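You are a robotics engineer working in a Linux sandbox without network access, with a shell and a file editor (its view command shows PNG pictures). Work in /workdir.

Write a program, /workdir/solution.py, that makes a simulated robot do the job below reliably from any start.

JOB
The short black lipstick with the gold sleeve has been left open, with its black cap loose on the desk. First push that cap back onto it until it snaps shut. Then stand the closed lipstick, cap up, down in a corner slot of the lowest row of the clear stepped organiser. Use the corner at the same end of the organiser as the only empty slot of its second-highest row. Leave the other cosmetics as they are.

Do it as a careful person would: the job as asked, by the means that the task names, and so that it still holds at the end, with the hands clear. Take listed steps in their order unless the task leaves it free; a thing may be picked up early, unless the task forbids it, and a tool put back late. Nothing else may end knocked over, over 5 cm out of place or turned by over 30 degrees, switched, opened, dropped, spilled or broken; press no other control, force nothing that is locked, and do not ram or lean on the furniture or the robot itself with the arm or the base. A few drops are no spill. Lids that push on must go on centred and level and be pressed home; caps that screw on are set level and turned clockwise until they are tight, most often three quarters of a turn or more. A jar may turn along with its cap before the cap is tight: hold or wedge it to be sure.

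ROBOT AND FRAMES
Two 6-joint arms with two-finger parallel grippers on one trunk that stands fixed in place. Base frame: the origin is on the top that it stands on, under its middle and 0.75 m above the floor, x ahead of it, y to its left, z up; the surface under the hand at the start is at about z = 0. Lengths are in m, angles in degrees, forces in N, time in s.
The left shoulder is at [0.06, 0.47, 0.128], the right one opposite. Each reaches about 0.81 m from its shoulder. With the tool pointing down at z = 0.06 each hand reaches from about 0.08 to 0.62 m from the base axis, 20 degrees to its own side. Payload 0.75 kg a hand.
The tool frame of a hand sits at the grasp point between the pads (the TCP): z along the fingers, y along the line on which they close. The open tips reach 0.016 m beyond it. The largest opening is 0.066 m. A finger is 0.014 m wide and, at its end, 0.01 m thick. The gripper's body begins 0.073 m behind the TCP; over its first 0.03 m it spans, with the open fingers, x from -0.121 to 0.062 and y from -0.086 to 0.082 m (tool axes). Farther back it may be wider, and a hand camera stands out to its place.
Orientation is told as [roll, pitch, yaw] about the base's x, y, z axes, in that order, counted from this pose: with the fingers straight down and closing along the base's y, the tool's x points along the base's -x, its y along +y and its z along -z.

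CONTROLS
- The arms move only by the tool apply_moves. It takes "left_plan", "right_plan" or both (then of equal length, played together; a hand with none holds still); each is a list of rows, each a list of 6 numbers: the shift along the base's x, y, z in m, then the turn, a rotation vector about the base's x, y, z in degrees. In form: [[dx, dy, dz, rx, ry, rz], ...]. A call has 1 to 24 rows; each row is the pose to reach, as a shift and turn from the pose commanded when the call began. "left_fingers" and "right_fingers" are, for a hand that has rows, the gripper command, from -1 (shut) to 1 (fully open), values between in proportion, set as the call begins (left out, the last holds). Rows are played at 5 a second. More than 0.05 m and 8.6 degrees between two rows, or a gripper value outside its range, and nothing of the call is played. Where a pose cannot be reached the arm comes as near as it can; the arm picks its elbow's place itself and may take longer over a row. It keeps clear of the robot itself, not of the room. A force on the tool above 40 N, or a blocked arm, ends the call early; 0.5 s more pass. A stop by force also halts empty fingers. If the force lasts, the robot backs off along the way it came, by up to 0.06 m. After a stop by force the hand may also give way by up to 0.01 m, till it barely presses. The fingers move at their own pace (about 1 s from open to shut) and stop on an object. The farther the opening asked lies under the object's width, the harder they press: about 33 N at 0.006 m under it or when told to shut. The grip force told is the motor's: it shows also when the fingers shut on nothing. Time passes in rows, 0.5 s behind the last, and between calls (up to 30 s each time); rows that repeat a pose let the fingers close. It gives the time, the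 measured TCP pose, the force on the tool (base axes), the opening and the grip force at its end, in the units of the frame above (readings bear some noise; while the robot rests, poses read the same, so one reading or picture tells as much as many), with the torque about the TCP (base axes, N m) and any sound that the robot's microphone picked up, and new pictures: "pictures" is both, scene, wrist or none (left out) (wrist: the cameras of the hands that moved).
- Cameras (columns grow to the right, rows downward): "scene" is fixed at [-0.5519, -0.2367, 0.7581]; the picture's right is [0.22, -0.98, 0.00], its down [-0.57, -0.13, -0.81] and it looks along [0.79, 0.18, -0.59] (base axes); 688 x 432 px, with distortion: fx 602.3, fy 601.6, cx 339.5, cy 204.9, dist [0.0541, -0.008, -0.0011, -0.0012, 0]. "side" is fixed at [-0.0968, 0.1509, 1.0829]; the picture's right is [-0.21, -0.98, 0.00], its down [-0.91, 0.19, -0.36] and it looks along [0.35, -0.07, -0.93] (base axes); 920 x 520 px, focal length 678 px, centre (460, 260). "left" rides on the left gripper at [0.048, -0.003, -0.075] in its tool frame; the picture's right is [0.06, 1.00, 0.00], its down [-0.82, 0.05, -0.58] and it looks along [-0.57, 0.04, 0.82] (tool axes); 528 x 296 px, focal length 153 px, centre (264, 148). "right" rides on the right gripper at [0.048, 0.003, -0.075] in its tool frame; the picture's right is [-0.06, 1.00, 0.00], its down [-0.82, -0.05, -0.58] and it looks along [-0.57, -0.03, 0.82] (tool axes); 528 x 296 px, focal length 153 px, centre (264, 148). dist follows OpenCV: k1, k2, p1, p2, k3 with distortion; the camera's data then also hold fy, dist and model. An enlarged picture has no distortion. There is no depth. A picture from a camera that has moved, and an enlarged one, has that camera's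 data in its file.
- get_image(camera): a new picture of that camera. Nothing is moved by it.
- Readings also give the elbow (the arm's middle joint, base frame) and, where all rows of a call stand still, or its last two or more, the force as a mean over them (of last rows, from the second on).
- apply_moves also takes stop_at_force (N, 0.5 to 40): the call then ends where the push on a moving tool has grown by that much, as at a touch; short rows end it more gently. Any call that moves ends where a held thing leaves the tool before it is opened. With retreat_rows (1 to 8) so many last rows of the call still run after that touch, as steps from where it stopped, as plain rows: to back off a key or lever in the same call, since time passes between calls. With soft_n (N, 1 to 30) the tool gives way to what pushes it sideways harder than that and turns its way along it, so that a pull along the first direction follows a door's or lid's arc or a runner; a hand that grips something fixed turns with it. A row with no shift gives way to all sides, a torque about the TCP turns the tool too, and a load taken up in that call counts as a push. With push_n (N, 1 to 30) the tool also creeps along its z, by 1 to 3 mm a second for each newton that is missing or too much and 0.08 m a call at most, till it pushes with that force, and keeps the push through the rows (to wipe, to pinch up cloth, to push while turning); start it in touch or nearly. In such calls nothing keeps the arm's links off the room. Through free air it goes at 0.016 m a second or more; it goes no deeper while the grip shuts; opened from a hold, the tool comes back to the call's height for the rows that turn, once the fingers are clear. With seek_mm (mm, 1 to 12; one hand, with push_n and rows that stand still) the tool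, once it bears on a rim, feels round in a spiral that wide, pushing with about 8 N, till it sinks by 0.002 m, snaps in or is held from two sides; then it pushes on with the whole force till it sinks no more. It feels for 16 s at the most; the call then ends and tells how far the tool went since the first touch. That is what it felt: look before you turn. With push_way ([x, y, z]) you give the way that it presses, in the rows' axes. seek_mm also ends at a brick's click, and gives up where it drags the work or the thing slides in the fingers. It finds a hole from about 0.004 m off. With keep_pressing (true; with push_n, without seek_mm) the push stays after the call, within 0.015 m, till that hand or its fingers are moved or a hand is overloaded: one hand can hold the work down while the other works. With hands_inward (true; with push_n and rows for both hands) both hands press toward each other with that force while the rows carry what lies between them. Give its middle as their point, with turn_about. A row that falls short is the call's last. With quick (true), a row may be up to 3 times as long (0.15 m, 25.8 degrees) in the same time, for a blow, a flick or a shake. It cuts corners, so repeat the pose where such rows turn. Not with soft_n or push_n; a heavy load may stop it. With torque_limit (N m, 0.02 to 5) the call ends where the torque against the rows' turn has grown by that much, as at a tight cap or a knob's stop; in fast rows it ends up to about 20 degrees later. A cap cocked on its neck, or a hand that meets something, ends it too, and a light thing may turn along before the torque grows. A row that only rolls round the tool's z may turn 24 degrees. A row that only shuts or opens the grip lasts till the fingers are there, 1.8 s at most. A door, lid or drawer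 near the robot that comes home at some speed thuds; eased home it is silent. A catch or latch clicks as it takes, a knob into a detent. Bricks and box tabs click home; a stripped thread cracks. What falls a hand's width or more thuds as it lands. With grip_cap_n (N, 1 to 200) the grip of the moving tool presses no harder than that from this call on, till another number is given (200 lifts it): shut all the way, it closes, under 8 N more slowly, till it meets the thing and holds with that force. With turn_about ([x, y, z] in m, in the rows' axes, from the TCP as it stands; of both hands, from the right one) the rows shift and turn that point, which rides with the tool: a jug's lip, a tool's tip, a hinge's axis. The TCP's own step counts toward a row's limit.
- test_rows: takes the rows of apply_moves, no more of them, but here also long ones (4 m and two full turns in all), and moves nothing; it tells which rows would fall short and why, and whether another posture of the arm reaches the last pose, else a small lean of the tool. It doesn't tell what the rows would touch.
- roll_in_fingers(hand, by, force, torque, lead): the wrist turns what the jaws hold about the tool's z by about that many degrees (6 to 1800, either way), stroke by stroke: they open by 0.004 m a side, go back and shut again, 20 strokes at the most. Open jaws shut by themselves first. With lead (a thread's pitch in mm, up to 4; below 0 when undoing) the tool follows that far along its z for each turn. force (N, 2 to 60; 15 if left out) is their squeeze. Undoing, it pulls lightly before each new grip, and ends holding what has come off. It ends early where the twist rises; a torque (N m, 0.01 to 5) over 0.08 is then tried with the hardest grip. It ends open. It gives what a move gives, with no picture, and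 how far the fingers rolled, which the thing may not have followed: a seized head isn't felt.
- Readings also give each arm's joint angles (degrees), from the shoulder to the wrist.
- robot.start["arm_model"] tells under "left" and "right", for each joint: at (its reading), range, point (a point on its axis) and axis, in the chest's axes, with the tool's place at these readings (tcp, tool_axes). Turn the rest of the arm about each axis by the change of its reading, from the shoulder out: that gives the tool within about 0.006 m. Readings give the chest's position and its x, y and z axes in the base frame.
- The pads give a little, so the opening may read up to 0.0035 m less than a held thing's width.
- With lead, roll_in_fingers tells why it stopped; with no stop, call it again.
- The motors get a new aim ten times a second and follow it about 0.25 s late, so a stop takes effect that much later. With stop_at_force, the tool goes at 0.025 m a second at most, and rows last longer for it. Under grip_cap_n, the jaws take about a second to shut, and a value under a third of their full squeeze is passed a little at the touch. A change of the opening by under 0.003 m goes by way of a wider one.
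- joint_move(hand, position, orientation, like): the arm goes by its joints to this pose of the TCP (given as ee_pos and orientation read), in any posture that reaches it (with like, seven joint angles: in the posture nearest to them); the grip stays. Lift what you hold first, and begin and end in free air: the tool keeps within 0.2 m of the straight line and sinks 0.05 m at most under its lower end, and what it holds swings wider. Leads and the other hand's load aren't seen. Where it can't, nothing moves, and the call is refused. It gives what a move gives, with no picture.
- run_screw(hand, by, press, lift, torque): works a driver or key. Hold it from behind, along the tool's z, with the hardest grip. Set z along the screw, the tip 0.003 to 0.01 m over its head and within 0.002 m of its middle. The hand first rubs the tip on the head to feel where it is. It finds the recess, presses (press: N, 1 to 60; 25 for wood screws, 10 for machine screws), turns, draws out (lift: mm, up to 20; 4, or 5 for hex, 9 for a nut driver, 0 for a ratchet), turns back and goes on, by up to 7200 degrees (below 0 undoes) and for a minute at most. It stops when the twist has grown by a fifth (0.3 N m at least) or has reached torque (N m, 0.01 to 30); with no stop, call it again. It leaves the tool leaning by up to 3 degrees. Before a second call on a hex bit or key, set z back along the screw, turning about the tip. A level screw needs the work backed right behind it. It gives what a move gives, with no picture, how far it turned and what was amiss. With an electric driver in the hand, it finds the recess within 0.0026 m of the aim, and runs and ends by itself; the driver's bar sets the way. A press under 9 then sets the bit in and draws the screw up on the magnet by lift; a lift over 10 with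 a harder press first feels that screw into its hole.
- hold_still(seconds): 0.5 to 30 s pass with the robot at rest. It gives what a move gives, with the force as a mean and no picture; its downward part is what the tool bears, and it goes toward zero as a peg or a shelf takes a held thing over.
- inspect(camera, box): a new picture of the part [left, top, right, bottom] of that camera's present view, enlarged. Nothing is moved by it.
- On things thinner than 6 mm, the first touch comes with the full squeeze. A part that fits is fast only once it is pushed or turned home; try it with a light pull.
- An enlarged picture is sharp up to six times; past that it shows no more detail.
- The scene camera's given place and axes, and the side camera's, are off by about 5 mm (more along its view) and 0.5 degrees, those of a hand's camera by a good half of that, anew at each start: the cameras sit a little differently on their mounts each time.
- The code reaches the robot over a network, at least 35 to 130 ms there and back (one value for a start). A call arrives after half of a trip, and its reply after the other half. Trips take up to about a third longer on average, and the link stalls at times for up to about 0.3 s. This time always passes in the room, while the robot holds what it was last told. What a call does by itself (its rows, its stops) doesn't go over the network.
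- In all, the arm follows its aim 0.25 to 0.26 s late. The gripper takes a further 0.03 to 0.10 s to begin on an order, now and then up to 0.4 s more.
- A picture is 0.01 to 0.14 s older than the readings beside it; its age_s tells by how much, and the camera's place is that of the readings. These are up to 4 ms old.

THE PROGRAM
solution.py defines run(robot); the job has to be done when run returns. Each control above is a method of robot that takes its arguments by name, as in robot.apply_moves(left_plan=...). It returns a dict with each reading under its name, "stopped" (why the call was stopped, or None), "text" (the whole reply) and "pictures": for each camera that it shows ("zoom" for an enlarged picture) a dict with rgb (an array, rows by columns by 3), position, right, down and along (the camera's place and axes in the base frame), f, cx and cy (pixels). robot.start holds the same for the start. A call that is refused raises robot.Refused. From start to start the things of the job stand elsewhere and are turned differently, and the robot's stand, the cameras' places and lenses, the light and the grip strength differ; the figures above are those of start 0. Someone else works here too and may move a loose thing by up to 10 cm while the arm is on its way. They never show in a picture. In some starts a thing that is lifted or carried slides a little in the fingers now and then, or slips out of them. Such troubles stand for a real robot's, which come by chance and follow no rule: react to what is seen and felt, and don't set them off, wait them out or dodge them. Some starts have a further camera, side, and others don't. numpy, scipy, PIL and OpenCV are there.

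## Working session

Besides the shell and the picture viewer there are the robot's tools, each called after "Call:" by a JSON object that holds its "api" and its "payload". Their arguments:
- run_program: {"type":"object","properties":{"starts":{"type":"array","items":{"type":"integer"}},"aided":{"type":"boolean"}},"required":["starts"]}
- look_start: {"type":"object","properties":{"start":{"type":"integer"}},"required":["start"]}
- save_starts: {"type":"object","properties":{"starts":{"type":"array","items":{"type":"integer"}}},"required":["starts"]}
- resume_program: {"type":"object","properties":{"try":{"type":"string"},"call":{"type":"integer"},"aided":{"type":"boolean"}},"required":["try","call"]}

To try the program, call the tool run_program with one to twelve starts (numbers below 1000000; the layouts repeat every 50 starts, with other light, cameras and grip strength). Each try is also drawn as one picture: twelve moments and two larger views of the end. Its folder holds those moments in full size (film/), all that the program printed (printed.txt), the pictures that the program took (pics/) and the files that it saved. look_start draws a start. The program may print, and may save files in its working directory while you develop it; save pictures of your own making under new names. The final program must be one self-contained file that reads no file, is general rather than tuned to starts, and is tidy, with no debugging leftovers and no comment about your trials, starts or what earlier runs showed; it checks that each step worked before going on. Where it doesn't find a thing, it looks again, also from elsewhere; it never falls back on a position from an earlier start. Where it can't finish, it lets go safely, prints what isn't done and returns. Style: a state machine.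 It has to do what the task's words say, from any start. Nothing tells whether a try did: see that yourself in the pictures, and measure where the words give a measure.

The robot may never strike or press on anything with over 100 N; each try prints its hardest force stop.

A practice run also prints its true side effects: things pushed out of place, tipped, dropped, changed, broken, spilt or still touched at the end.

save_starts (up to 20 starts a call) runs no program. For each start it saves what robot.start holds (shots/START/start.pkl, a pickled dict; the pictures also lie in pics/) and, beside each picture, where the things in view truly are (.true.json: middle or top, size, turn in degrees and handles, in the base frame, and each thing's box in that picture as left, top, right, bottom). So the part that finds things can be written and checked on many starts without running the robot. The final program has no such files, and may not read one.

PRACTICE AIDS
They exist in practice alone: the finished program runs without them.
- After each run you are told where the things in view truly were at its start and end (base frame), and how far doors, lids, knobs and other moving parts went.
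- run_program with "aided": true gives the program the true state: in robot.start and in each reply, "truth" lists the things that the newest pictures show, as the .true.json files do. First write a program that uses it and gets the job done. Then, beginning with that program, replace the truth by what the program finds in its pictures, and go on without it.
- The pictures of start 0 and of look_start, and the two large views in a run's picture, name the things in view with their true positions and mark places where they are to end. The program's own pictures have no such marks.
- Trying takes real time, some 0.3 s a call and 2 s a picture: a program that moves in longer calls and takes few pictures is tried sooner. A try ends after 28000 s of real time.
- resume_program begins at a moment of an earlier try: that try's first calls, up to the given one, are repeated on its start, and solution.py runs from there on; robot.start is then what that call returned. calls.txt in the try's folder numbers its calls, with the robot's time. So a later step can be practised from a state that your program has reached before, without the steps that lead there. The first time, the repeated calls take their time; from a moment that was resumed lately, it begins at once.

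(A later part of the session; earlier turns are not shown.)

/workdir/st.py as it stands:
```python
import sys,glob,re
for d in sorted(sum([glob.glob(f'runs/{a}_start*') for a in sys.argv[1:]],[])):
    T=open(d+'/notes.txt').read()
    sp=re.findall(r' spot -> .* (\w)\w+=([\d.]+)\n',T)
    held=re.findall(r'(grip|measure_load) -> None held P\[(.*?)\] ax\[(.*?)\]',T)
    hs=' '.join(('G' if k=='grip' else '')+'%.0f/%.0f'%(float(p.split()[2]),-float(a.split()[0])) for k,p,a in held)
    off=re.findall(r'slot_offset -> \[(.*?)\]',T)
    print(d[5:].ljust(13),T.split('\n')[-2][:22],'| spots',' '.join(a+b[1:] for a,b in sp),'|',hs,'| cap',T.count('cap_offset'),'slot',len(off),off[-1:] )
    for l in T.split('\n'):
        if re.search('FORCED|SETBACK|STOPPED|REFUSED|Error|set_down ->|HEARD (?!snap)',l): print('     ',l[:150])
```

Call:
{"api": "run_program", "payload": {"starts": [188,189,200,201,202,204,205,206,207,208,209,210]}}

```text
start 188: the program ran to its end; ended at 159 s after 139 calls; force stops 0; side effects: none; picture: runs/034_start188/film.png
truly, at the start (base frame, m): black lipstick middle [0.016, -0.103, 0.014], turned 116.0 degrees; front row sixth slot top [0.3, -0.18, 0.003], turned -89.0 degrees; white charger plug middle [0.523, 0.494, 0.087], turned -131.0 degrees; canister lid middle [0.444, 0.618, 0.108], turned -30.0 degrees; lamp head middle [0.5, 0.62, 0.153], turned to -0.1 degrees (shut -15.0, open 50.0); white charger cord middle [0.448, 0.566, 0.039]; clear green box lid middle [0.542, 0.434, 0.073], turned to -0.0 degrees (shut 0.0, open 115.0); clear jar lid middle [0.534, 0.497, 0.055], turned -90.0 degrees; yellow lamb figure middle [0.476, 0.424, 0.026], turned -55.0 degrees; mint pen cap middle [0.516, 0.321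, 0.13], turned -59.0 degrees; plastic sticker wallet middle [0.303, 0.474, 0.014], turned -72.0 degrees; short black pen cap middle [0.531, 0.325, 0.123], turned -58.0 degrees; red and white canister middle [0.444, 0.618, 0.056], turned -30.0 degrees; round hamster figure middle [0.496, 0.354, 0.048], turned -62.0 degrees; green-capped pen cap middle [0.502, 0.292, 0.123], turned -59.0 degrees; colourful sticker magazine middle [0.301, 0.415, 0.006], turned -87.0 degrees
truly, at the end (base frame, m): black lipstick middle [0.3, -0.178, 0.017], turned 88.0 degrees; front row sixth slot top [0.3, -0.18, 0.003], turned -89.0 degrees; white charger plug middle [0.523, 0.494, 0.087], turned -131.0 degrees; canister lid middle [0.444, 0.618, 0.108], turned -30.0 degrees; lamp head middle [0.5, 0.62, 0.153], turned to -0.1 degrees (shut -15.0, open 50.0); white charger cord middle [0.448, 0.566, 0.039]; clear green box lid middle [0.542, 0.434, 0.073], turned to -0.0 degrees (shut 0.0, open 115.0); clear jar lid middle [0.534, 0.497, 0.055], turned -90.0 degrees; yellow lamb figure middle [0.476, 0.424, 0.026], turned -55.0 degrees; mint pen cap middle [0.516, 0.321, 0.13], turned -59.0 degrees; plastic sticker wallet middle [0.303, 0.474, 0.014], turned -72.0 degrees; short black pen cap middle [0.531, 0.325, 0.123], turned -58.0 degrees; red and white canister middle [0.444, 0.618, 0.056], turned -30.0 degrees; round hamster figure middle [0.496, 0.354, 0.048], turned -62.0 degrees; green-capped pen cap middle [0.502, 0.292, 0.123], turned -59.0 degrees; colourful sticker magazine middle [0.301, 0.415, 0.006], turned -87.0 degrees
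truly, parts that move: lamp head turns from -15 (shut) to 50 (open) degrees: -0.1 at the start, -0.1 to -0.1 on the way, -0.1 at the end; clear green box lid turns from 0 (shut) to 115 (open) degrees: -0 at the start, -0 to -0 on the way, -0 at the end; black lipstick sleeve turns from 0 (shut) to 300 (open) degrees: -0 at the start, -0 to 4 on the way, 4 at the end; black lipstick bullet slides from 0 (shut) to 14 (open) mm: -0 at the start, -0 to 0.2 on the way, 0.2 at the end
Done: the lipstick is capped and stands in the corner slot.

start 189: the program ran to its end; ended at 123 s after 89 calls; force stops 0; side effects: none; picture: runs/034_start189/film.png
truly, at the start (base frame, m): black lipstick middle [0.088, -0.179, 0.014], turned -29.0 degrees; front row sixth slot top [0.3, -0.23, 0.003], turned -89.0 degrees; beige square lip gloss wand middle [0.377, -0.1, 0.103], turned -90.0 degrees; square dusty pink lip gloss wand middle [0.351, -0.101, 0.079], turned -90.0 degrees; plum lip gloss wand middle [0.377, -0.122, 0.103], turned -90.0 degrees; square mauve-pink lip gloss wand middle [0.351, -0.127, 0.078], turned -90.0 degrees; dark teal lip gloss wand middle [0.377, -0.147, 0.103], turned -90.0 degrees; beige square lip gloss middle [0.377, -0.1, 0.074], turned -90.0 degrees; square dusty pink lip gloss middle [0.351, -0.101, 0.054], turned -90.0 degrees; black-capped rosewood lip gloss wand middle [0.351, -0.155, 0.078], turned -90.0 degrees; blush pink lip gloss middle [0.313, 0.0, 0.009], turned -86.0 degrees; plum lip gloss middle [0.377, -0.122, 0.075], turned -90.0 degrees; pink rosette lip gloss wand middle [0.377, -0.174, 0.102], turned -90.0 degrees; blush pink lip gloss wand middle [0.332, 0.002, 0.009], turned -86.0 degrees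; square mauve-pink lip gloss middle [0.351, -0.127, 0.054], turned -90.0 degrees; slim nude lip gloss middle [0.314, -0.074, 0.007], turned -83.0 degrees
truly, at the end (base frame, m): black lipstick middle [0.301, -0.229, 0.017], turned -39.0 degrees; front row sixth slot top [0.301, -0.23, 0.003], turned -89.0 degrees; brick-red lip gloss wand middle [0.378, -0.23, 0.095], turned -90.0 degrees; plastic sticker wallet middle [0.303, 0.424, 0.014], turned -72.0 degrees; small wire sunglasses middle [0.478, -0.431, 0.065], turned -90.0 degrees; yellow lip gloss wand middle [0.299, -0.332, 0.011], turned -102.0 degrees; black sunglasses middle [0.498, -0.481, 0.094], turned -98.0 degrees; purple exercise book middle [0.28, 0.392, 0.01], turned -85.0 degrees; canister lid middle [0.444, 0.568, 0.108], turned -30.0 degrees; yellow lip gloss middle [0.278, -0.328, 0.011], turned -102.0 degrees; green mouse mat middle [0.362, -0.464, 0.001], turned -93.0 degrees; colourful sticker magazine middle [0.301, 0.365, 0.006], turned -87.0 degrees; pale pink flowered lip gloss wand middle [0.304, -0.31, 0.009], turned -101.0 degrees; lower puzzle magazine middle [0.293, 0.369, 0.002], turned -87.0 degrees; pale pink flowered lip gloss middle [0.285, -0.306, 0.009], turned -101.0 degrees; pink pearl lip gloss wand middle [0.352, -0.205, 0.077], turned -90.0 degrees
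truly, parts that move: black lipstick sleeve turns from 0 (shut) to 300 (open) degrees: -0 at the start, -0 to 4.6 on the way, 4.6 at the end; black lipstick bullet slides from 0 (shut) to 14 (open) mm: -0 at the start, -0 to 0.2 on the way, 0.2 at the end
Done: the lipstick is capped and stands in the corner slot.

start 200: the program ran to its end; ended at 117 s after 86 calls; force stops 0; side effects: none; picture: runs/034_start200/film.png
truly, at the start (base frame, m): black lipstick middle [0.154, -0.091, 0.014], turned 95.0 degrees; front row sixth slot top [0.35, -0.18, 0.003], turned -89.0 degrees; square dusty pink lip gloss wand middle [0.401, -0.051, 0.079], turned -90.0 degrees; beige square lip gloss wand middle [0.427, -0.05, 0.103], turned -90.0 degrees; square mauve-pink lip gloss wand middle [0.401, -0.077, 0.078], turned -90.0 degrees; plum lip gloss wand middle [0.427, -0.072, 0.103], turned -90.0 degrees; black-capped rosewood lip gloss wand middle [0.401, -0.105, 0.078], turned -90.0 degrees; dark teal lip gloss wand middle [0.427, -0.097, 0.103], turned -90.0 degrees; lilac lip gloss wand middle [0.268, -0.033, 0.009], turned -6.0 degrees; square dusty pink lip gloss middle [0.401, -0.051, 0.054], turned -90.0 degrees; coral lip gloss wand middle [0.299, -0.044, 0.007], turned 4.0 degrees; beige square lip gloss middle [0.427, -0.05, 0.074], turned -90.0 degrees; red and white lipstick middle [0.237, -0.031, 0.01], turned 174.0 degrees; square mauve-pink lip gloss middle [0.401, -0.077, 0.054], turned -90.0 degrees; plum lip gloss middle [0.427, -0.072, 0.075], turned -90.0 degrees; lilac lip gloss middle [0.266, -0.055, 0.008], turned -6.0 degrees
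truly, at the end (base frame, m): black lipstick middle [0.351, -0.179, 0.017], turned 88.0 degrees; front row sixth slot top [0.35, -0.18, 0.003], turned -89.0 degrees; cream jar lid middle [0.298, -0.573, 0.05], turned -115.0 degrees; purple exercise book middle [0.33, 0.442, 0.01], turned -85.0 degrees; plastic sticker wallet middle [0.353, 0.474, 0.014], turned -72.0 degrees; sweet tub lid middle [0.451, -0.58, 0.109], turned -128.0 degrees; colourful sticker magazine middle [0.351, 0.415, 0.006], turned -87.0 degrees; powder compact catch middle [0.378, -0.497, 0.01], slid to -0.0 (shut 0.0, open 0.002); lower puzzle magazine middle [0.343, 0.419, 0.002], turned -87.0 degrees; powder compact lid middle [0.4, -0.516, 0.025], turned to 0.1 degrees (shut 0.0, open 100.0); green mouse mat middle [0.412, -0.414, 0.001], turned -93.0 degrees; white cream jar middle [0.298, -0.573, 0.027], turned -115.0 degrees; yellow lip gloss middle [0.328, -0.278, 0.011], turned -102.0 degrees; yellow lip gloss wand middle [0.349, -0.282, 0.011], turned -102.0 degrees; black sunglasses middle [0.548, -0.431, 0.094], turned -98.0 degrees; small wire sunglasses middle [0.528, -0.381, 0.065], turned -90.0 degrees
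truly, parts that move: powder compact lid turns from 0 (shut) to 100 (open) degrees: 0.1 at the start, 0.1 to 0.1 on the way, 0.1 at the end; pale pink basket left handle turns from 0 (shut) to 104 (open) degrees: -0 at the start, -0 to -0 on the way, -0 at the end; black lipstick sleeve turns from 0 (shut) to 300 (open) degrees: -0 at the start, -0 to 0.2 on the way, -0 at the end; black lipstick bullet slides from 0 (shut) to 14 (open) mm: -0 at the start, -0 to -0 on the way, -0 at the end; powder compact catch slides from 0 (shut) to 2 (open) mm: -0 at the start, -0 to -0 on the way, -0 at the end
Done: the lipstick is capped and stands in the corner slot.

start 201: the program ran to its end; ended at 116 s after 79 calls; force stops 0; side effects: none; picture: runs/034_start201/film.png
truly, at the start (base frame, m): black lipstick middle [0.027, -0.156, 0.014], turned -41.0 degrees; front row sixth slot top [0.35, -0.18, 0.003], turned -89.0 degrees; square dusty pink lip gloss wand middle [0.401, -0.051, 0.079], turned -90.0 degrees; beige square lip gloss wand middle [0.427, -0.05, 0.103], turned -90.0 degrees; square mauve-pink lip gloss wand middle [0.401, -0.077, 0.078], turned -90.0 degrees; plum lip gloss wand middle [0.427, -0.072, 0.103], turned -90.0 degrees; black-capped rosewood lip gloss wand middle [0.401, -0.105, 0.078], turned -90.0 degrees; dark teal lip gloss wand middle [0.427, -0.097, 0.103], turned -90.0 degrees; black-capped terracotta lip gloss wand middle [0.402, -0.131, 0.078], turned -90.0 degrees; square dusty pink lip gloss middle [0.401, -0.051, 0.054], turned -90.0 degrees; lilac lip gloss wand middle [0.268, -0.033, 0.009], turned -6.0 degrees; pink rosette lip gloss wand middle [0.427, -0.124, 0.102], turned -90.0 degrees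; coral lip gloss wand middle [0.299, -0.044, 0.007], turned 4.0 degrees; beige square lip gloss middle [0.427, -0.05, 0.074], turned -90.0 degrees; lilac lip gloss middle [0.266, -0.055, 0.008], turned -6.0 degrees; red and white lipstick middle [0.237, -0.031, 0.01], turned 174.0 degrees
truly, at the end (base frame, m): black lipstick middle [0.349, -0.18, 0.017], turned -65.0 degrees; front row sixth slot top [0.35, -0.18, 0.003], turned -89.0 degrees; cream jar lid middle [0.298, -0.573, 0.05], turned -115.0 degrees; sweet tub lid middle [0.451, -0.58, 0.109], turned -128.0 degrees; purple exercise book middle [0.33, 0.442, 0.01], turned -85.0 degrees; powder compact catch middle [0.378, -0.497, 0.01], slid to -0.0 (shut 0.0, open 0.002); powder compact lid middle [0.4, -0.516, 0.025], turned to 0.1 degrees (shut 0.0, open 100.0); plastic sticker wallet middle [0.353, 0.474, 0.014], turned -72.0 degrees; colourful sticker magazine middle [0.351, 0.415, 0.006], turned -87.0 degrees; lower puzzle magazine middle [0.343, 0.419, 0.002], turned -87.0 degrees; white cream jar middle [0.298, -0.573, 0.027], turned -115.0 degrees; green mouse mat middle [0.412, -0.414, 0.001], turned -93.0 degrees; pink piglet powder compact middle [0.4, -0.516, 0.008], turned -132.0 degrees; yellow lip gloss middle [0.328, -0.278, 0.011], turned -102.0 degrees; yellow lip gloss wand middle [0.349, -0.282, 0.011], turned -102.0 degrees; black sunglasses middle [0.548, -0.431, 0.094], turned -98.0 degrees
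truly, parts that move: pale pink basket right handle turns from 0 (shut) to 104 (open) degrees: -0 at the start, -0 to -0 on the way, -0 at the end; grey-blue basket left handle turns from 0 (shut) to 104 (open) degrees: -0 at the start, -0 to -0 on the way, -0 at the end; powder compact lid turns from 0 (shut) to 100 (open) degrees: 0.1 at the start, 0.1 to 0.1 on the way, 0.1 at the end; powder compact catch slides from 0 (shut) to 2 (open) mm: -0 at the start, -0 to -0 on the way, -0 at the end; black lipstick sleeve turns from 0 (shut) to 300 (open) degrees: -0 at the start, -0 to 2 on the way, 0.6 at the end; black lipstick bullet slides from 0 (shut) to 14 (open) mm: -0 at the start, -0 to 0.1 on the way, 0 at the end
Done: the lipstick is capped and stands in the corner slot.

start 202: the program ran to its end; ended at 106 s after 81 calls; force stops 0; side effects: none; picture: runs/034_start202/film.png
truly, at the start (base frame, m): black lipstick middle [0.172, -0.183, 0.014], turned 92.0 degrees; front row sixth slot top [0.35, -0.18, 0.003], turned -89.0 degrees; canister lid middle [0.494, 0.618, 0.108], turned -30.0 degrees; lamp head middle [0.55, 0.62, 0.153], turned to -0.1 degrees (shut -15.0, open 50.0); brick-red lip gloss wand middle [0.428, -0.18, 0.095], turned -90.0 degrees; plastic sticker wallet middle [0.353, 0.474, 0.014], turned -72.0 degrees; white charger plug middle [0.573, 0.494, 0.087], turned -131.0 degrees; mint pen cap middle [0.566, 0.321, 0.13], turned -59.0 degrees; purple exercise book middle [0.33, 0.442, 0.01], turned -85.0 degrees; white charger cord middle [0.498, 0.566, 0.039]; yellow lip gloss middle [0.328, -0.278, 0.011], turned -102.0 degrees; yellow lip gloss wand middle [0.349, -0.282, 0.011], turned -102.0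 degrees; colourful sticker magazine middle [0.351, 0.415, 0.006], turned -87.0 degrees; pink pearl lip gloss wand middle [0.402, -0.155, 0.077], turned -90.0 degrees; lower puzzle magazine middle [0.343, 0.419, 0.002], turned -87.0 degrees; short black pen cap middle [0.581, 0.325, 0.123], turned -58.0 degrees
truly, at the end (base frame, m): black lipstick middle [0.351, -0.179, 0.017], turned 91.0 degrees; front row sixth slot top [0.35, -0.18, 0.003], turned -89.0 degrees; canister lid middle [0.494, 0.618, 0.108], turned -30.0 degrees; lamp head middle [0.55, 0.62, 0.153], turned to -0.1 degrees (shut -15.0, open 50.0); cream jar lid middle [0.298, -0.573, 0.05], turned -115.0 degrees; plastic sticker wallet middle [0.353, 0.474, 0.014], turned -72.0 degrees; white charger plug middle [0.573, 0.494, 0.087], turned -131.0 degrees; mint pen cap middle [0.566, 0.321, 0.13], turned -59.0 degrees; sweet tub lid middle [0.451, -0.58, 0.109], turned -128.0 degrees; purple exercise book middle [0.33, 0.442, 0.01], turned -85.0 degrees; white charger cord middle [0.498, 0.566, 0.039]; powder compact catch middle [0.378, -0.497, 0.01], slid to -0.0 (shut 0.0, open 0.002); colourful sticker magazine middle [0.351, 0.415, 0.006], turned -87.0 degrees; powder compact lid middle [0.4, -0.516, 0.025], turned to 0.1 degrees (shut 0.0, open 100.0); lower puzzle magazine middle [0.343, 0.419, 0.002], turned -87.0 degrees; short black pen cap middle [0.581, 0.325, 0.123], turned -58.0 degrees
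truly, parts that move: lamp head turns from -15 (shut) to 50 (open) degrees: -0.1 at the start, -0.1 to -0.1 on the way, -0.1 at the end; black lipstick sleeve turns from 0 (shut) to 300 (open) degrees: -0 at the start, -0 to 0.4 on the way, 0.4 at the end; black lipstick bullet slides from 0 (shut) to 14 (open) mm: -0 at the start, -0 to -0 on the way, 0 at the end; powder compact catch slides from 0 (shut) to 2 (open) mm: -0 at the start, -0 to -0 on the way, -0 at the end; powder compact lid turns from 0 (shut) to 100 (open) degrees: 0.1 at the start, 0.1 to 0.1 on the way, 0.1 at the end
Done: the lipstick is capped and stands in the corner slot.

start 204: the program ran to its end; ended at 126 s after 89 calls; force stops 0; side effects: none; picture: runs/034_start204/film.png
truly, at the start (base frame, m): black lipstick middle [0.132, -0.149, 0.014], turned 147.0 degrees; front row sixth slot top [0.35, -0.18, 0.003], turned -89.0 degrees; square dusty pink lip gloss wand middle [0.401, -0.051, 0.079], turned -90.0 degrees; beige square lip gloss wand middle [0.427, -0.05, 0.103], turned -90.0 degrees; square mauve-pink lip gloss wand middle [0.401, -0.077, 0.078], turned -90.0 degrees; plum lip gloss wand middle [0.427, -0.072, 0.103], turned -90.0 degrees; black-capped rosewood lip gloss wand middle [0.401, -0.105, 0.078], turned -90.0 degrees; dark teal lip gloss wand middle [0.427, -0.097, 0.103], turned -90.0 degrees; lilac lip gloss wand middle [0.268, -0.033, 0.009], turned -6.0 degrees; coral lip gloss wand middle [0.299, -0.044, 0.007], turned 4.0 degrees; square dusty pink lip gloss middle [0.401, -0.051, 0.054], turned -90.0 degrees; beige square lip gloss middle [0.427, -0.05, 0.074], turned -90.0 degrees; red and white lipstick middle [0.237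, -0.031, 0.01], turned 174.0 degrees; lilac lip gloss middle [0.266, -0.055, 0.008], turned -6.0 degrees; black-capped terracotta lip gloss wand middle [0.402, -0.131, 0.078], turned -90.0 degrees; square mauve-pink lip gloss middle [0.401, -0.077, 0.054], turned -90.0 degrees
truly, at the end (base frame, m): black lipstick middle [0.35, -0.18, 0.017], turned 137.0 degrees; front row sixth slot top [0.35, -0.18, 0.003], turned -89.0 degrees; cream jar lid middle [0.298, -0.573, 0.05], turned -115.0 degrees; purple exercise book middle [0.33, 0.442, 0.01], turned -85.0 degrees; plastic sticker wallet middle [0.353, 0.474, 0.014], turned -72.0 degrees; colourful sticker magazine middle [0.351, 0.415, 0.006], turned -87.0 degrees; powder compact lid middle [0.4, -0.516, 0.025], turned to 0.1 degrees (shut 0.0, open 100.0); lower puzzle magazine middle [0.343, 0.419, 0.002], turned -87.0 degrees; green mouse mat middle [0.412, -0.414, 0.001], turned -93.0 degrees; white cream jar middle [0.298, -0.573, 0.027], turned -115.0 degrees; yellow lip gloss middle [0.328, -0.278, 0.011], turned -102.0 degrees; yellow lip gloss wand middle [0.349, -0.282, 0.011], turned -102.0 degrees; black sunglasses middle [0.548, -0.431, 0.094], turned -98.0 degrees; small wire sunglasses middle [0.528, -0.381, 0.065], turned -90.0 degrees; pale pink flowered lip gloss middle [0.335, -0.256, 0.009], turned -101.0 degrees; pale pink flowered lip gloss wand middle [0.354, -0.26, 0.009], turned -101.0 degrees
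truly, parts that move: black lipstick sleeve turns from 0 (shut) to 300 (open) degrees: -0 at the start, -0 to 0.8 on the way, -0 at the end; black lipstick bullet slides from 0 (shut) to 14 (open) mm: -0 at the start, -0 to -0 on the way, -0 at the end; powder compact catch slides from 0 (shut) to 2 (open) mm: -0 at the start, -0 to -0 on the way, -0 at the end; powder compact lid turns from 0 (shut) to 100 (open) degrees: 0.1 at the start, 0.1 to 0.1 on the way, 0.1 at the end
Done: the lipstick is capped and stands in the corner slot.

start 205: the program ran to its end; ended at 110 s after 82 calls; force stops 0; side effects: none; picture: runs/034_start205/film.png
truly, at the start (base frame, m): black lipstick middle [0.13, -0.205, 0.014], turned -92.0 degrees; front row sixth slot top [0.35, -0.18, 0.003], turned -89.0 degrees; plastic sticker wallet middle [0.353, 0.474, 0.014], turned -72.0 degrees; canister lid middle [0.494, 0.618, 0.108], turned -30.0 degrees; purple exercise book middle [0.33, 0.442, 0.01], turned -85.0 degrees; yellow lip gloss middle [0.328, -0.278, 0.011], turned -102.0 degrees; colourful sticker magazine middle [0.351, 0.415, 0.006], turned -87.0 degrees; yellow lip gloss wand middle [0.349, -0.282, 0.011], turned -102.0 degrees; lamp head middle [0.55, 0.62, 0.153], turned to -0.1 degrees (shut -15.0, open 50.0); lower puzzle magazine middle [0.343, 0.419, 0.002], turned -87.0 degrees; white charger cord middle [0.498, 0.566, 0.039]; white charger plug middle [0.573, 0.494, 0.087], turned -131.0 degrees; brick-red lip gloss wand middle [0.428, -0.18, 0.095], turned -90.0 degrees; pale pink flowered lip gloss middle [0.335, -0.256, 0.009], turned -101.0 degrees; pale pink flowered lip gloss wand middle [0.354, -0.26, 0.009],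 turned -101.0 degrees; yellow lamb figure middle [0.526, 0.424, 0.026], turned -55.0 degrees
truly, at the end (base frame, m): black lipstick middle [0.35, -0.179, 0.017], turned -99.0 degrees; front row sixth slot top [0.35, -0.18, 0.003], turned -89.0 degrees; plastic sticker wallet middle [0.353, 0.474, 0.014], turned -72.0 degrees; canister lid middle [0.494, 0.618, 0.108], turned -30.0 degrees; purple exercise book middle [0.33, 0.442, 0.01], turned -85.0 degrees; colourful sticker magazine middle [0.351, 0.415, 0.006], turned -87.0 degrees; lower puzzle magazine middle [0.343, 0.419, 0.002], turned -87.0 degrees; lamp head middle [0.55, 0.62, 0.153], turned to -0.1 degrees (shut -15.0, open 50.0); white charger cord middle [0.498, 0.566, 0.039]; white charger plug middle [0.573, 0.494, 0.087], turned -131.0 degrees; yellow lamb figure middle [0.526, 0.424, 0.026], turned -55.0 degrees; mint pen cap middle [0.566, 0.321, 0.13], turned -59.0 degrees; red and white canister middle [0.494, 0.618, 0.056], turned -30.0 degrees; clear green box lid middle [0.592, 0.434, 0.073], turned to -0.0 degrees (shut 0.0, open 115.0); clear jar lid middle [0.584, 0.497, 0.055], turned -90.0 degrees; cream jar lid middle [0.298, -0.573, 0.05], turned -115.0 degrees
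truly, parts that move: lamp head turns from -15 (shut) to 50 (open) degrees: -0.1 at the start, -0.1 to -0.1 on the way, -0.1 at the end; black lipstick sleeve turns from 0 (shut) to 300 (open) degrees: -0 at the start, -0 to 4.8 on the way, 4.8 at the end; black lipstick bullet slides from 0 (shut) to 14 (open) mm: -0 at the start, -0 to 0.2 on the way, 0.2 at the end; clear green box lid turns from 0 (shut) to 115 (open) degrees: -0 at the start, -0 to -0 on the way, -0 at the end
Done: the lipstick is capped and stands in the corner slot.

start 206: the program ran to its end; ended at 122 s after 86 calls; force stops 0; side effects: none; picture: runs/034_start206/film.png
truly, at the start (base frame, m): black lipstick middle [0.073, -0.143, 0.014], turned 142.0 degrees; front row sixth slot top [0.35, -0.18, 0.003], turned -89.0 degrees; plastic sticker wallet middle [0.353, 0.475, 0.014], turned -72.0 degrees; canister lid middle [0.494, 0.618, 0.108], turned -30.0 degrees; purple exercise book middle [0.33, 0.442, 0.01], turned -85.0 degrees; colourful sticker magazine middle [0.351, 0.415, 0.006], turned -87.0 degrees; lower puzzle magazine middle [0.343, 0.419, 0.002], turned -87.0 degrees; white charger cord middle [0.498, 0.567, 0.039]; lamp head middle [0.55, 0.62, 0.153], turned to -0.1 degrees (shut -15.0, open 50.0); white charger plug middle [0.572, 0.494, 0.087], turned -131.0 degrees; yellow lamb figure middle [0.526, 0.424, 0.026], turned -55.0 degrees; red and white canister middle [0.494, 0.618, 0.056], turned -30.0 degrees; mint pen cap middle [0.566, 0.321, 0.13], turned -59.0 degrees; clear green box lid middle [0.592, 0.434, 0.073], turned to -0.0 degrees (shut 0.0, open 115.0); clear jar lid middle [0.584, 0.497, 0.055], turned -90.0 degrees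; round hamster figure middle [0.546, 0.354, 0.048], turned -62.0 degrees
truly, at the end (base frame, m): black lipstick middle [0.351, -0.178, 0.017], turned 128.0 degrees; front row sixth slot top [0.351, -0.18, 0.003], turned -89.0 degrees; plastic sticker wallet middle [0.353, 0.475, 0.014], turned -72.0 degrees; canister lid middle [0.494, 0.618, 0.108], turned -30.0 degrees; purple exercise book middle [0.33, 0.442, 0.01], turned -85.0 degrees; colourful sticker magazine middle [0.351, 0.415, 0.006], turned -87.0 degrees; lower puzzle magazine middle [0.343, 0.419, 0.002], turned -87.0 degrees; white charger cord middle [0.498, 0.567, 0.039]; lamp head middle [0.55, 0.62, 0.153], turned to -0.1 degrees (shut -15.0, open 50.0); white charger plug middle [0.572, 0.494, 0.087], turned -131.0 degrees; yellow lamb figure middle [0.526, 0.424, 0.026], turned -55.0 degrees; red and white canister middle [0.494, 0.618, 0.056], turned -30.0 degrees; mint pen cap middle [0.566, 0.321, 0.13], turned -59.0 degrees; clear green box lid middle [0.592, 0.434, 0.073], turned to -0.0 degrees (shut 0.0, open 115.0); clear jar lid middle [0.584, 0.497, 0.055], turned -90.0 degrees; round hamster figure middle [0.546, 0.354, 0.048], turned -62.0 degrees
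truly, parts that move: lamp head turns from -15 (shut) to 50 (open) degrees: -0.1 at the start, -0.1 to -0.1 on the way, -0.1 at the end; clear green box lid turns from 0 (shut) to 115 (open) degrees: -0 at the start, -0 to -0 on the way, -0 at the end; black lipstick sleeve turns from 0 (shut) to 300 (open) degrees: -0 at the start, -0 to 2.8 on the way, 2.8 at the end; black lipstick bullet slides from 0 (shut) to 14 (open) mm: -0 at the start, -0 to 0.1 on the way, 0.1 at the end
Done: the lipstick is capped and stands in the corner slot.

start 207: the program ran to its end; ended at 127 s after 101 calls; force stops 0; side effects: none; picture: runs/034_start207/film.png
truly, at the start (base frame, m): black lipstick middle [0.053, -0.278, 0.014], turned 37.0 degrees; front row sixth slot top [0.3, -0.18, 0.003], turned -89.0 degrees; white charger plug middle [0.523, 0.494, 0.087], turned -131.0 degrees; canister lid middle [0.444, 0.618, 0.108], turned -30.0 degrees; lamp head middle [0.5, 0.62, 0.153], turned to -0.1 degrees (shut -15.0, open 50.0); white charger cord middle [0.448, 0.566, 0.039]; clear green box lid middle [0.542, 0.434, 0.073], turned to -0.0 degrees (shut 0.0, open 115.0); yellow lamb figure middle [0.476, 0.424, 0.026], turned -55.0 degrees; clear jar lid middle [0.534, 0.497, 0.055], turned -90.0 degrees; plastic sticker wallet middle [0.303, 0.474, 0.014], turned -72.0 degrees; round hamster figure middle [0.496, 0.354, 0.048], turned -62.0 degrees; red and white canister middle [0.444, 0.618, 0.056], turned -30.0 degrees; colourful sticker magazine middle [0.301, 0.415, 0.006], turned -87.0 degrees; purple exercise book middle [0.28, 0.442, 0.01], turned -85.0 degrees; clear plastic jar middle [0.534, 0.497, 0.029], turned -90.0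 degrees; lower puzzle magazine middle [0.293, 0.419, 0.002], turned -87.0 degrees
truly, at the end (base frame, m): black lipstick middle [0.301, -0.18, 0.017], turned 12.0 degrees; front row sixth slot top [0.3, -0.18, 0.003], turned -89.0 degrees; white charger plug middle [0.523, 0.494, 0.087], turned -131.0 degrees; canister lid middle [0.444, 0.618, 0.108], turned -30.0 degrees; lamp head middle [0.5, 0.62, 0.153], turned to -0.1 degrees (shut -15.0, open 50.0); white charger cord middle [0.448, 0.566, 0.039]; clear green box lid middle [0.542, 0.434, 0.073], turned to -0.0 degrees (shut 0.0, open 115.0); yellow lamb figure middle [0.476, 0.424, 0.026], turned -55.0 degrees; clear jar lid middle [0.534, 0.497, 0.055], turned -90.0 degrees; plastic sticker wallet middle [0.303, 0.474, 0.014], turned -72.0 degrees; round hamster figure middle [0.496, 0.354, 0.048], turned -62.0 degrees; red and white canister middle [0.444, 0.618, 0.056], turned -30.0 degrees; colourful sticker magazine middle [0.301, 0.415, 0.006], turned -87.0 degrees; purple exercise book middle [0.28, 0.442, 0.01], turned -85.0 degrees; clear plastic jar middle [0.534, 0.497, 0.029], turned -90.0 degrees; small hand gel bottle middle [0.548, 0.398, 0.067], turned -55.0 degrees
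truly, parts that move: lamp head turns from -15 (shut) to 50 (open) degrees: -0.1 at the start, -0.1 to -0.1 on the way, -0.1 at the end; clear green box lid turns from 0 (shut) to 115 (open) degrees: -0 at the start, -0 to -0 on the way, -0 at the end; black lipstick sleeve turns from 0 (shut) to 300 (open) degrees: -0 at the start, -0 to 0.8 on the way, 0.8 at the end; black lipstick bullet slides from 0 (shut) to 14 (open) mm: -0 at the start, -0 to -0 on the way, 0 at the end
Done: the lipstick is capped and stands in the corner slot.

start 208: the program ran to its end; ended at 120 s after 79 calls; force stops 0; side effects: none; picture: runs/034_start208/film.png
truly, at the start (base frame, m): black lipstick middle [0.08, -0.149, 0.014], turned -67.0 degrees; front row sixth slot top [0.35, -0.23, 0.003], turned -89.0 degrees; square dusty pink lip gloss wand middle [0.401, -0.101, 0.079], turned -90.0 degrees; beige square lip gloss wand middle [0.427, -0.1, 0.103], turned -90.0 degrees; square mauve-pink lip gloss wand middle [0.401, -0.127, 0.078], turned -90.0 degrees; plum lip gloss wand middle [0.427, -0.122, 0.103], turned -90.0 degrees; lilac lip gloss wand middle [0.268, -0.083, 0.009], turned -6.0 degrees; blush pink lip gloss middle [0.363, 0.0, 0.009], turned -86.0 degrees; coral lip gloss wand middle [0.299, -0.094, 0.007], turned 4.0 degrees; dark teal lip gloss wand middle [0.427, -0.147, 0.103], turned -90.0 degrees; square dusty pink lip gloss middle [0.401, -0.101, 0.054], turned -90.0 degrees; black-capped rosewood lip gloss wand middle [0.401, -0.155, 0.078], turned -90.0 degrees; beige square lip gloss middle [0.427, -0.1, 0.074], turned -90.0 degrees; red and white lipstick middle [0.237, -0.081, 0.01], turned 174.0 degrees; slim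 nude lip gloss middle [0.364, -0.074, 0.007], turned -83.0 degrees; lilac lip gloss middle [0.266, -0.105, 0.008], turned -6.0 degrees
truly, at the end (base frame, m): black lipstick middle [0.351, -0.229, 0.017], turned -78.0 degrees; front row sixth slot top [0.351, -0.23, 0.003], turned -89.0 degrees; plastic sticker wallet middle [0.353, 0.424, 0.014], turned -72.0 degrees; yellow lip gloss middle [0.328, -0.328, 0.011], turned -102.0 degrees; purple exercise book middle [0.33, 0.392, 0.01], turned -85.0 degrees; yellow lip gloss wand middle [0.349, -0.332, 0.011], turned -102.0 degrees; brick-red lip gloss wand middle [0.428, -0.23, 0.095], turned -90.0 degrees; pale pink flowered lip gloss middle [0.335, -0.306, 0.009], turned -101.0 degrees; colourful sticker magazine middle [0.351, 0.365, 0.006], turned -87.0 degrees; lower puzzle magazine middle [0.343, 0.369, 0.002], turned -87.0 degrees; pale pink flowered lip gloss wand middle [0.354, -0.31, 0.009], turned -101.0 degrees; black lipstick cap middle [0.351, -0.229, 0.052], turned -89.0 degrees; green mouse mat middle [0.412, -0.464, 0.001], turned -93.0 degrees; deep coral capsule lip gloss middle [0.315, -0.283, 0.008], turned -101.0 degrees; deep coral capsule lip gloss wand middle [0.345, -0.289, 0.008], turned -101.0 degrees; powder compact catch middle [0.378, -0.547, 0.01], slid to -0.0 (shut 0.0, open 0.002)
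truly, parts that move: lamp head turns from -15 (shut) to 50 (open) degrees: -0.1 at the start, -0.1 to -0.1 on the way, -0.1 at the end; black lipstick sleeve turns from 0 (shut) to 300 (open) degrees: -0 at the start, -0 to 0.7 on the way, 0.7 at the end; black lipstick bullet slides from 0 (shut) to 14 (open) mm: -0 at the start, -0 to -0 on the way, 0 at the end; powder compact catch slides from 0 (shut) to 2 (open) mm: -0 at the start, -0 to -0 on the way, -0 at the end
Done: the lipstick is capped and stands in the corner slot.

start 209: the program ran to its end; ended at 121 s after 80 calls; force stops 0; side effects: none; picture: runs/034_start209/film.png
truly, at the start (base frame, m): black lipstick middle [0.141, -0.153, 0.014], turned 133.0 degrees; front row sixth slot top [0.35, -0.18, 0.003], turned -89.0 degrees; square dusty pink lip gloss wand middle [0.401, -0.051, 0.079], turned -90.0 degrees; beige square lip gloss wand middle [0.427, -0.05, 0.103], turned -90.0 degrees; square mauve-pink lip gloss wand middle [0.401, -0.077, 0.078], turned -90.0 degrees; plum lip gloss wand middle [0.427, -0.072, 0.103], turned -90.0 degrees; black-capped rosewood lip gloss wand middle [0.401, -0.105, 0.078], turned -90.0 degrees; dark teal lip gloss wand middle [0.427, -0.097, 0.103], turned -90.0 degrees; lilac lip gloss wand middle [0.268, -0.033, 0.009], turned -6.0 degrees; coral lip gloss wand middle [0.299, -0.044, 0.007], turned 4.0 degrees; red and white lipstick middle [0.237, -0.031, 0.01], turned 174.0 degrees; lilac lip gloss middle [0.266, -0.055, 0.008], turned -6.0 degrees; square dusty pink lip gloss middle [0.401, -0.051, 0.054], turned -90.0 degrees; black-capped terracotta lip gloss wand middle [0.402, -0.131, 0.078], turned -90.0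 degrees; beige square lip gloss middle [0.427, -0.05, 0.074], turned -90.0 degrees; coral lip gloss middle [0.301, -0.068, 0.007], turned 4.0 degrees
truly, at the end (base frame, m): black lipstick middle [0.351, -0.178, 0.017], turned 127.0 degrees; front row sixth slot top [0.351, -0.179, 0.003], turned -89.0 degrees; cream jar lid middle [0.298, -0.573, 0.05], turned -115.0 degrees; purple exercise book middle [0.33, 0.442, 0.01], turned -85.0 degrees; powder compact catch middle [0.378, -0.497, 0.01], slid to -0.0 (shut 0.0, open 0.002); powder compact lid middle [0.4, -0.516, 0.025], turned to 0.1 degrees (shut 0.0, open 100.0); plastic sticker wallet middle [0.353, 0.474, 0.014], turned -72.0 degrees; colourful sticker magazine middle [0.351, 0.415, 0.006], turned -87.0 degrees; lower puzzle magazine middle [0.343, 0.419, 0.002], turned -87.0 degrees; green mouse mat middle [0.412, -0.414, 0.001], turned -93.0 degrees; white cream jar middle [0.298, -0.573, 0.027], turned -115.0 degrees; pink piglet powder compact middle [0.4, -0.516, 0.008], turned -132.0 degrees; yellow lip gloss middle [0.328, -0.278, 0.011], turned -102.0 degrees; yellow lip gloss wand middle [0.349, -0.282, 0.011], turned -102.0 degrees; black sunglasses middle [0.548, -0.431, 0.094], turned -98.0 degrees; small wire sunglasses middle [0.528, -0.381, 0.065], turned -90.0 degrees
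truly, parts that move: powder compact lid turns from 0 (shut) to 100 (open) degrees: 0.1 at the start, 0.1 to 0.1 on the way, 0.1 at the end; powder compact catch slides from 0 (shut) to 2 (open) mm: -0 at the start, -0 to -0 on the way, -0 at the end; black lipstick sleeve turns from 0 (shut) to 300 (open) degrees: -0 at the start, -0 to 3.4 on the way, 3.4 at the end; black lipstick bullet slides from 0 (shut) to 14 (open) mm: -0 at the start, -0 to 0.1 on the way, 0.1 at the end
Done: the lipstick is capped and stands in the corner slot.

start 210: the program ran to its end; ended at 107 s after 81 calls; force stops 0; side effects: none; picture: runs/034_start210/film.png
truly, at the start (base frame, m): black lipstick middle [0.113, -0.231, 0.014], turned -117.0 degrees; front row sixth slot top [0.35, -0.23, 0.003], turned -89.0 degrees; canister lid middle [0.494, 0.568, 0.108], turned -30.0 degrees; lamp head middle [0.55, 0.57, 0.153], turned to -0.1 degrees (shut -15.0, open 50.0); white charger cord middle [0.498, 0.516, 0.039]; plastic sticker wallet middle [0.353, 0.424, 0.014], turned -72.0 degrees; red and white canister middle [0.494, 0.568, 0.056], turned -30.0 degrees; purple exercise book middle [0.33, 0.392, 0.01], turned -85.0 degrees; white charger plug middle [0.573, 0.444, 0.087], turned -131.0 degrees; colourful sticker magazine middle [0.351, 0.365, 0.006], turned -87.0 degrees; lower puzzle magazine middle [0.343, 0.369, 0.002], turned -87.0 degrees; lamp neck middle [0.575, 0.589, 0.101], turned to -0.0 degrees (shut -25.0, open 40.0); clear jar lid middle [0.584, 0.447, 0.055], turned -90.0 degrees; yellow lamb figure middle [0.526, 0.374, 0.026], turned -55.0 degrees; clear green box lid middle [0.592, 0.384, 0.073], turned to -0.0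 degrees (shut 0.0, open 115.0); burger desk lamp middle [0.567, 0.54, 0.021], turned -90.0 degrees
truly, at the end (base frame, m): black lipstick middle [0.35, -0.229, 0.017], turned -130.0 degrees; front row sixth slot top [0.35, -0.23, 0.003], turned -89.0 degrees; canister lid middle [0.494, 0.568, 0.108], turned -30.0 degrees; lamp head middle [0.55, 0.57, 0.153], turned to -0.1 degrees (shut -15.0, open 50.0); white charger cord middle [0.498, 0.516, 0.039]; plastic sticker wallet middle [0.353, 0.424, 0.014], turned -72.0 degrees; red and white canister middle [0.494, 0.568, 0.056], turned -30.0 degrees; purple exercise book middle [0.33, 0.392, 0.01], turned -85.0 degrees; white charger plug middle [0.573, 0.444, 0.087], turned -131.0 degrees; colourful sticker magazine middle [0.351, 0.365, 0.006], turned -87.0 degrees; lower puzzle magazine middle [0.343, 0.369, 0.002], turned -87.0 degrees; lamp neck middle [0.575, 0.589, 0.101], turned to -0.0 degrees (shut -25.0, open 40.0); clear jar lid middle [0.584, 0.447, 0.055], turned -90.0 degrees; yellow lamb figure middle [0.526, 0.374, 0.026], turned -55.0 degrees; clear green box lid middle [0.592, 0.384, 0.073], turned to -0.0 degrees (shut 0.0, open 115.0); yellow lip gloss middle [0.328, -0.328, 0.011], turned -102.0 degrees
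truly, parts that move: lamp head turns from -15 (shut) to 50 (open) degrees: -0.1 at the start, -0.1 to -0.1 on the way, -0.1 at the end; lamp neck turns from -25 (shut) to 40 (open) degrees: -0 at the start, -0 to -0 on the way, -0 at the end; clear green box lid turns from 0 (shut) to 115 (open) degrees: -0 at the start, -0 to -0 on the way, -0 at the end; black lipstick sleeve turns from 0 (shut) to 300 (open) degrees: -0 at the start, -0 to 0.1 on the way, -0 at the end; black lipstick bullet slides from 0 (shut) to 14 (open) mm: -0 at the start, -0 to -0 on the way, -0 at the end
Done: the lipstick is capped and stands in the corner slot.
```

```bash
cd /workdir; python3 st.py 034 | cut -c1-170; awk 'length>100 {print FILENAME":"FNR": "$0}' p[0-9]_*.py; python3 -m pyflakes --version; python3 -m pycodestyle --version
```

```text
034_start188  #139 t=159 finish -> N | spots c.92 c.92 c.93 o.92 o.89 o.95 | G29/24 29/25 29/24 55/24 55/24 55/24 | cap 15 slot 7 ['-0.4  2.5  2.3']
034_start189  #89 t=123 finish -> No | spots c.91 c.88 c.96 o.92 o.86 o.94 | G32/15 32/14 31/14 58/15 58/15 58/15 59/15 59/15 58/15 59/15 | cap 9 slot 7 ['1.8 0.6 0.3']
034_start200  #86 t=117 finish -> No | spots c.92 c.89 c.94 o.94 o.89 o.95 | G32/15 32/16 31/14 58/15 58/14 58/15 59/15 59/15 | cap 10 slot 6 [' 0.4 -0.2  1.9']
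034_start201  #79 t=116 finish -> No | spots c.90 c.90 c.92 o.92 o.86 o.95 | G32/14 33/14 32/14 60/15 60/14 60/15 60/15 60/15 | cap 8 slot 5 ['-1.2  0.1  2.5']
034_start202  #81 t=106 finish -> No | spots c.93 c.94 c.98 o.94 o.86 o.95 | G32/15 32/14 31/14 58/15 58/15 58/15 58/15 59/15 | cap 10 slot 5 ['1.2 1.  0.9']
034_start204  #89 t=126 finish -> No | spots c.91 c.90 c.92 o.94 o.88 o.94 | G33/15 32/14 32/14 60/15 60/15 60/15 60/16 | cap 10 slot 7 [' 0.2 -0.   1.4']
034_start205  #82 t=110 finish -> No | spots c.92 c.91 c.97 o.94 o.85 o.94 | G33/15 33/14 33/14 60/15 60/15 60/15 60/16 60/15 60/16 | cap 9 slot 5 ['-1.1 -0.4  3.2']
034_start206  #86 t=122 finish -> No | spots c.90 c.89 c.92 o.91 o.82 o.95 | G31/15 30/14 30/13 58/15 58/15 58/15 58/15 | cap 9 slot 7 ['0.5 0.8 2.7']
034_start207  #101 t=126 finish -> N | spots c.95 c.88 c.92 o.91 o.85 o.93 | G33/15 34/17 36/15 63/16 63/16 63/16 63/16 63/16 63/16 | cap 8 slot 6 [' 0.5 -0.1  2.2']
034_start208  #79 t=120 finish -> No | spots c.89 c.91 c.94 o.87 o.80 o.95 | G32/15 31/14 31/14 58/15 58/15 58/15 | cap 7 slot 6 ['-0.4  0.5  2.9']
034_start209  #80 t=121 finish -> No | spots c.91 c.90 c.93 o.92 o.87 o.94 | G32/15 32/14 31/13 59/15 59/15 59/15 59/15 | cap 9 slot 5 ['0.5 1.1 2.2']
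034_start210  #81 t=107 finish -> No | spots c.93 c.89 c.94 o.92 o.89 o.94 | G32/14 32/14 32/14 59/15 59/15 59/15 | cap 9 slot 7 ['-0.2  1.   0.5']
p2_round.py:69:         """Scored poses that the picture suggests, from the guess moved over the desk; best first."""
p3_org.py:10:     return np.c_[rows * ROW_PITCH, (columns - COLUMNS / 2) * COLUMN_PITCH, FRONT_RIM + rows * ROW_RISE]
p3_org.py:39:         profile = gaussian_filter1d(np.log(sample(view.grey, grid).mean(2) + 12), 0.7 * width, axis=1)
p3_org.py:95:                     for (i, j, _), z, degrees in zip(corners, points[:, 2], directions)) / len(points)
p3_org.py:96:         peaks = (score == cv2.dilate(score, np.ones((9, 9)))) & (score > max(0.7 * score.max(), 0.3))
p3_org.py:130:         tints.append(np.percentile(np.maximum(np.ptp(change, axis=1), np.abs(change.mean(1)) / 5), 75))
p4_arm.py:32:         self.joints = self.refine(self.pose, np.radians(reply[self.side + "_joint angles"])[self.real])
p4_arm.py:41:         for axis, point, angle in zip(self.joint_axes, self.joint_points, joints - self.model_joints):
p4_arm.py:80:         count = max(norm(goal.p - first.p) / step, np.degrees(max(turn, np.abs(last - start).max())) / 6)
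p4_arm.py:85:             path.append(self.refine(Pose(first.p + t * (goal.p - first.p), self.chain(joints)[0].R), joints))
p4_arm.py:111:         """Whether the arm can go to the first pose and through the others, with room to all sides."""
p4_arm.py:142:         """Moves straight to the pose. Short moves through free air trim the leads for that place."""
p5_hand.py:72:         """The tool's pose that has the thing stand on the spot, or lie there if the grip is unfit."""
p5_hand.py:100:                 covered |= thing.hides(points, eye, BODY_RADIUS + 0.5 * MM, -0.5 * MM, self.load.height)
p5_hand.py:199:             self.travel(self.way_down(model, thing, yaw, lean)[0], TRAVEL_HEIGHT, **self.opened(OPENING))
p6_job.py:65:                                            for lying in range(1 + bool(self.setbacks)) for model in models):
p6_job.py:67:             for guess in [pose for pose in guesses if not among_tall_things(self.organiser, pose.p)][:4]:
p6_job.py:75:         """Places and yaws to set the load down where a picture shows nothing; last, its own place."""
p6_job.py:84:             detail = np.abs(cv2.GaussianBlur(shade, (0, 0), 1.5) - cv2.GaussianBlur(shade, (0, 0), 4))
p6_job.py:88:                     needed = np.vstack([spot + patch[norm(patch) < room], footprint(hand.resting(spot, yaw))])
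p6_job.py:97:         steps = ((0.1, 0), (OPEN_HEIGHT + 15 * MM, HOOK_TILT), (OPEN_HEIGHT, HOOK_TILT), (BASE_HEIGHT, 0))
p6_job.py:151:         """Grips the lipstick: to go on with it if it stands capped, else to stand it in a good place."""
p6_job.py:191:         """Brings the cap over the lipstick and tilts it; notes how that shifts what the arm reads."""
p6_job.py:260:         """Presses the cap home, then lifts by it: the lipstick has to come along, at full length."""
p6_job.py:278:         """The tool's pose with the lipstick over the slot, and its body turned off the tall things."""
p6_job.py:312:         """Where the lipstick's foot is from the middle of the slot's floor, by one picture of both."""
p6_job.py:316:         near = [self.organiser.shifted(self.organiser.R @ side * 5 * MM) for side in (0 * UP, *SIDES)]
p6_job.py:337:             hand.nudge(hand.thing.p, -self.organiser.R @ np.r_[0.8 * offset[:2], down], free=height > 35 * MM)
p6_job.py:347:             if share > 0.5 and (np.abs(self.slot().local(lipstick.p)) < np.array([5, 5, 9]) * MM).all():
p6_job.py:376:         print("Not done: the lipstick is", "capped, but not" if self.snapped else "neither capped nor",
python3.13: No module named pyflakes
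python3.13: No module named pycodestyle
```

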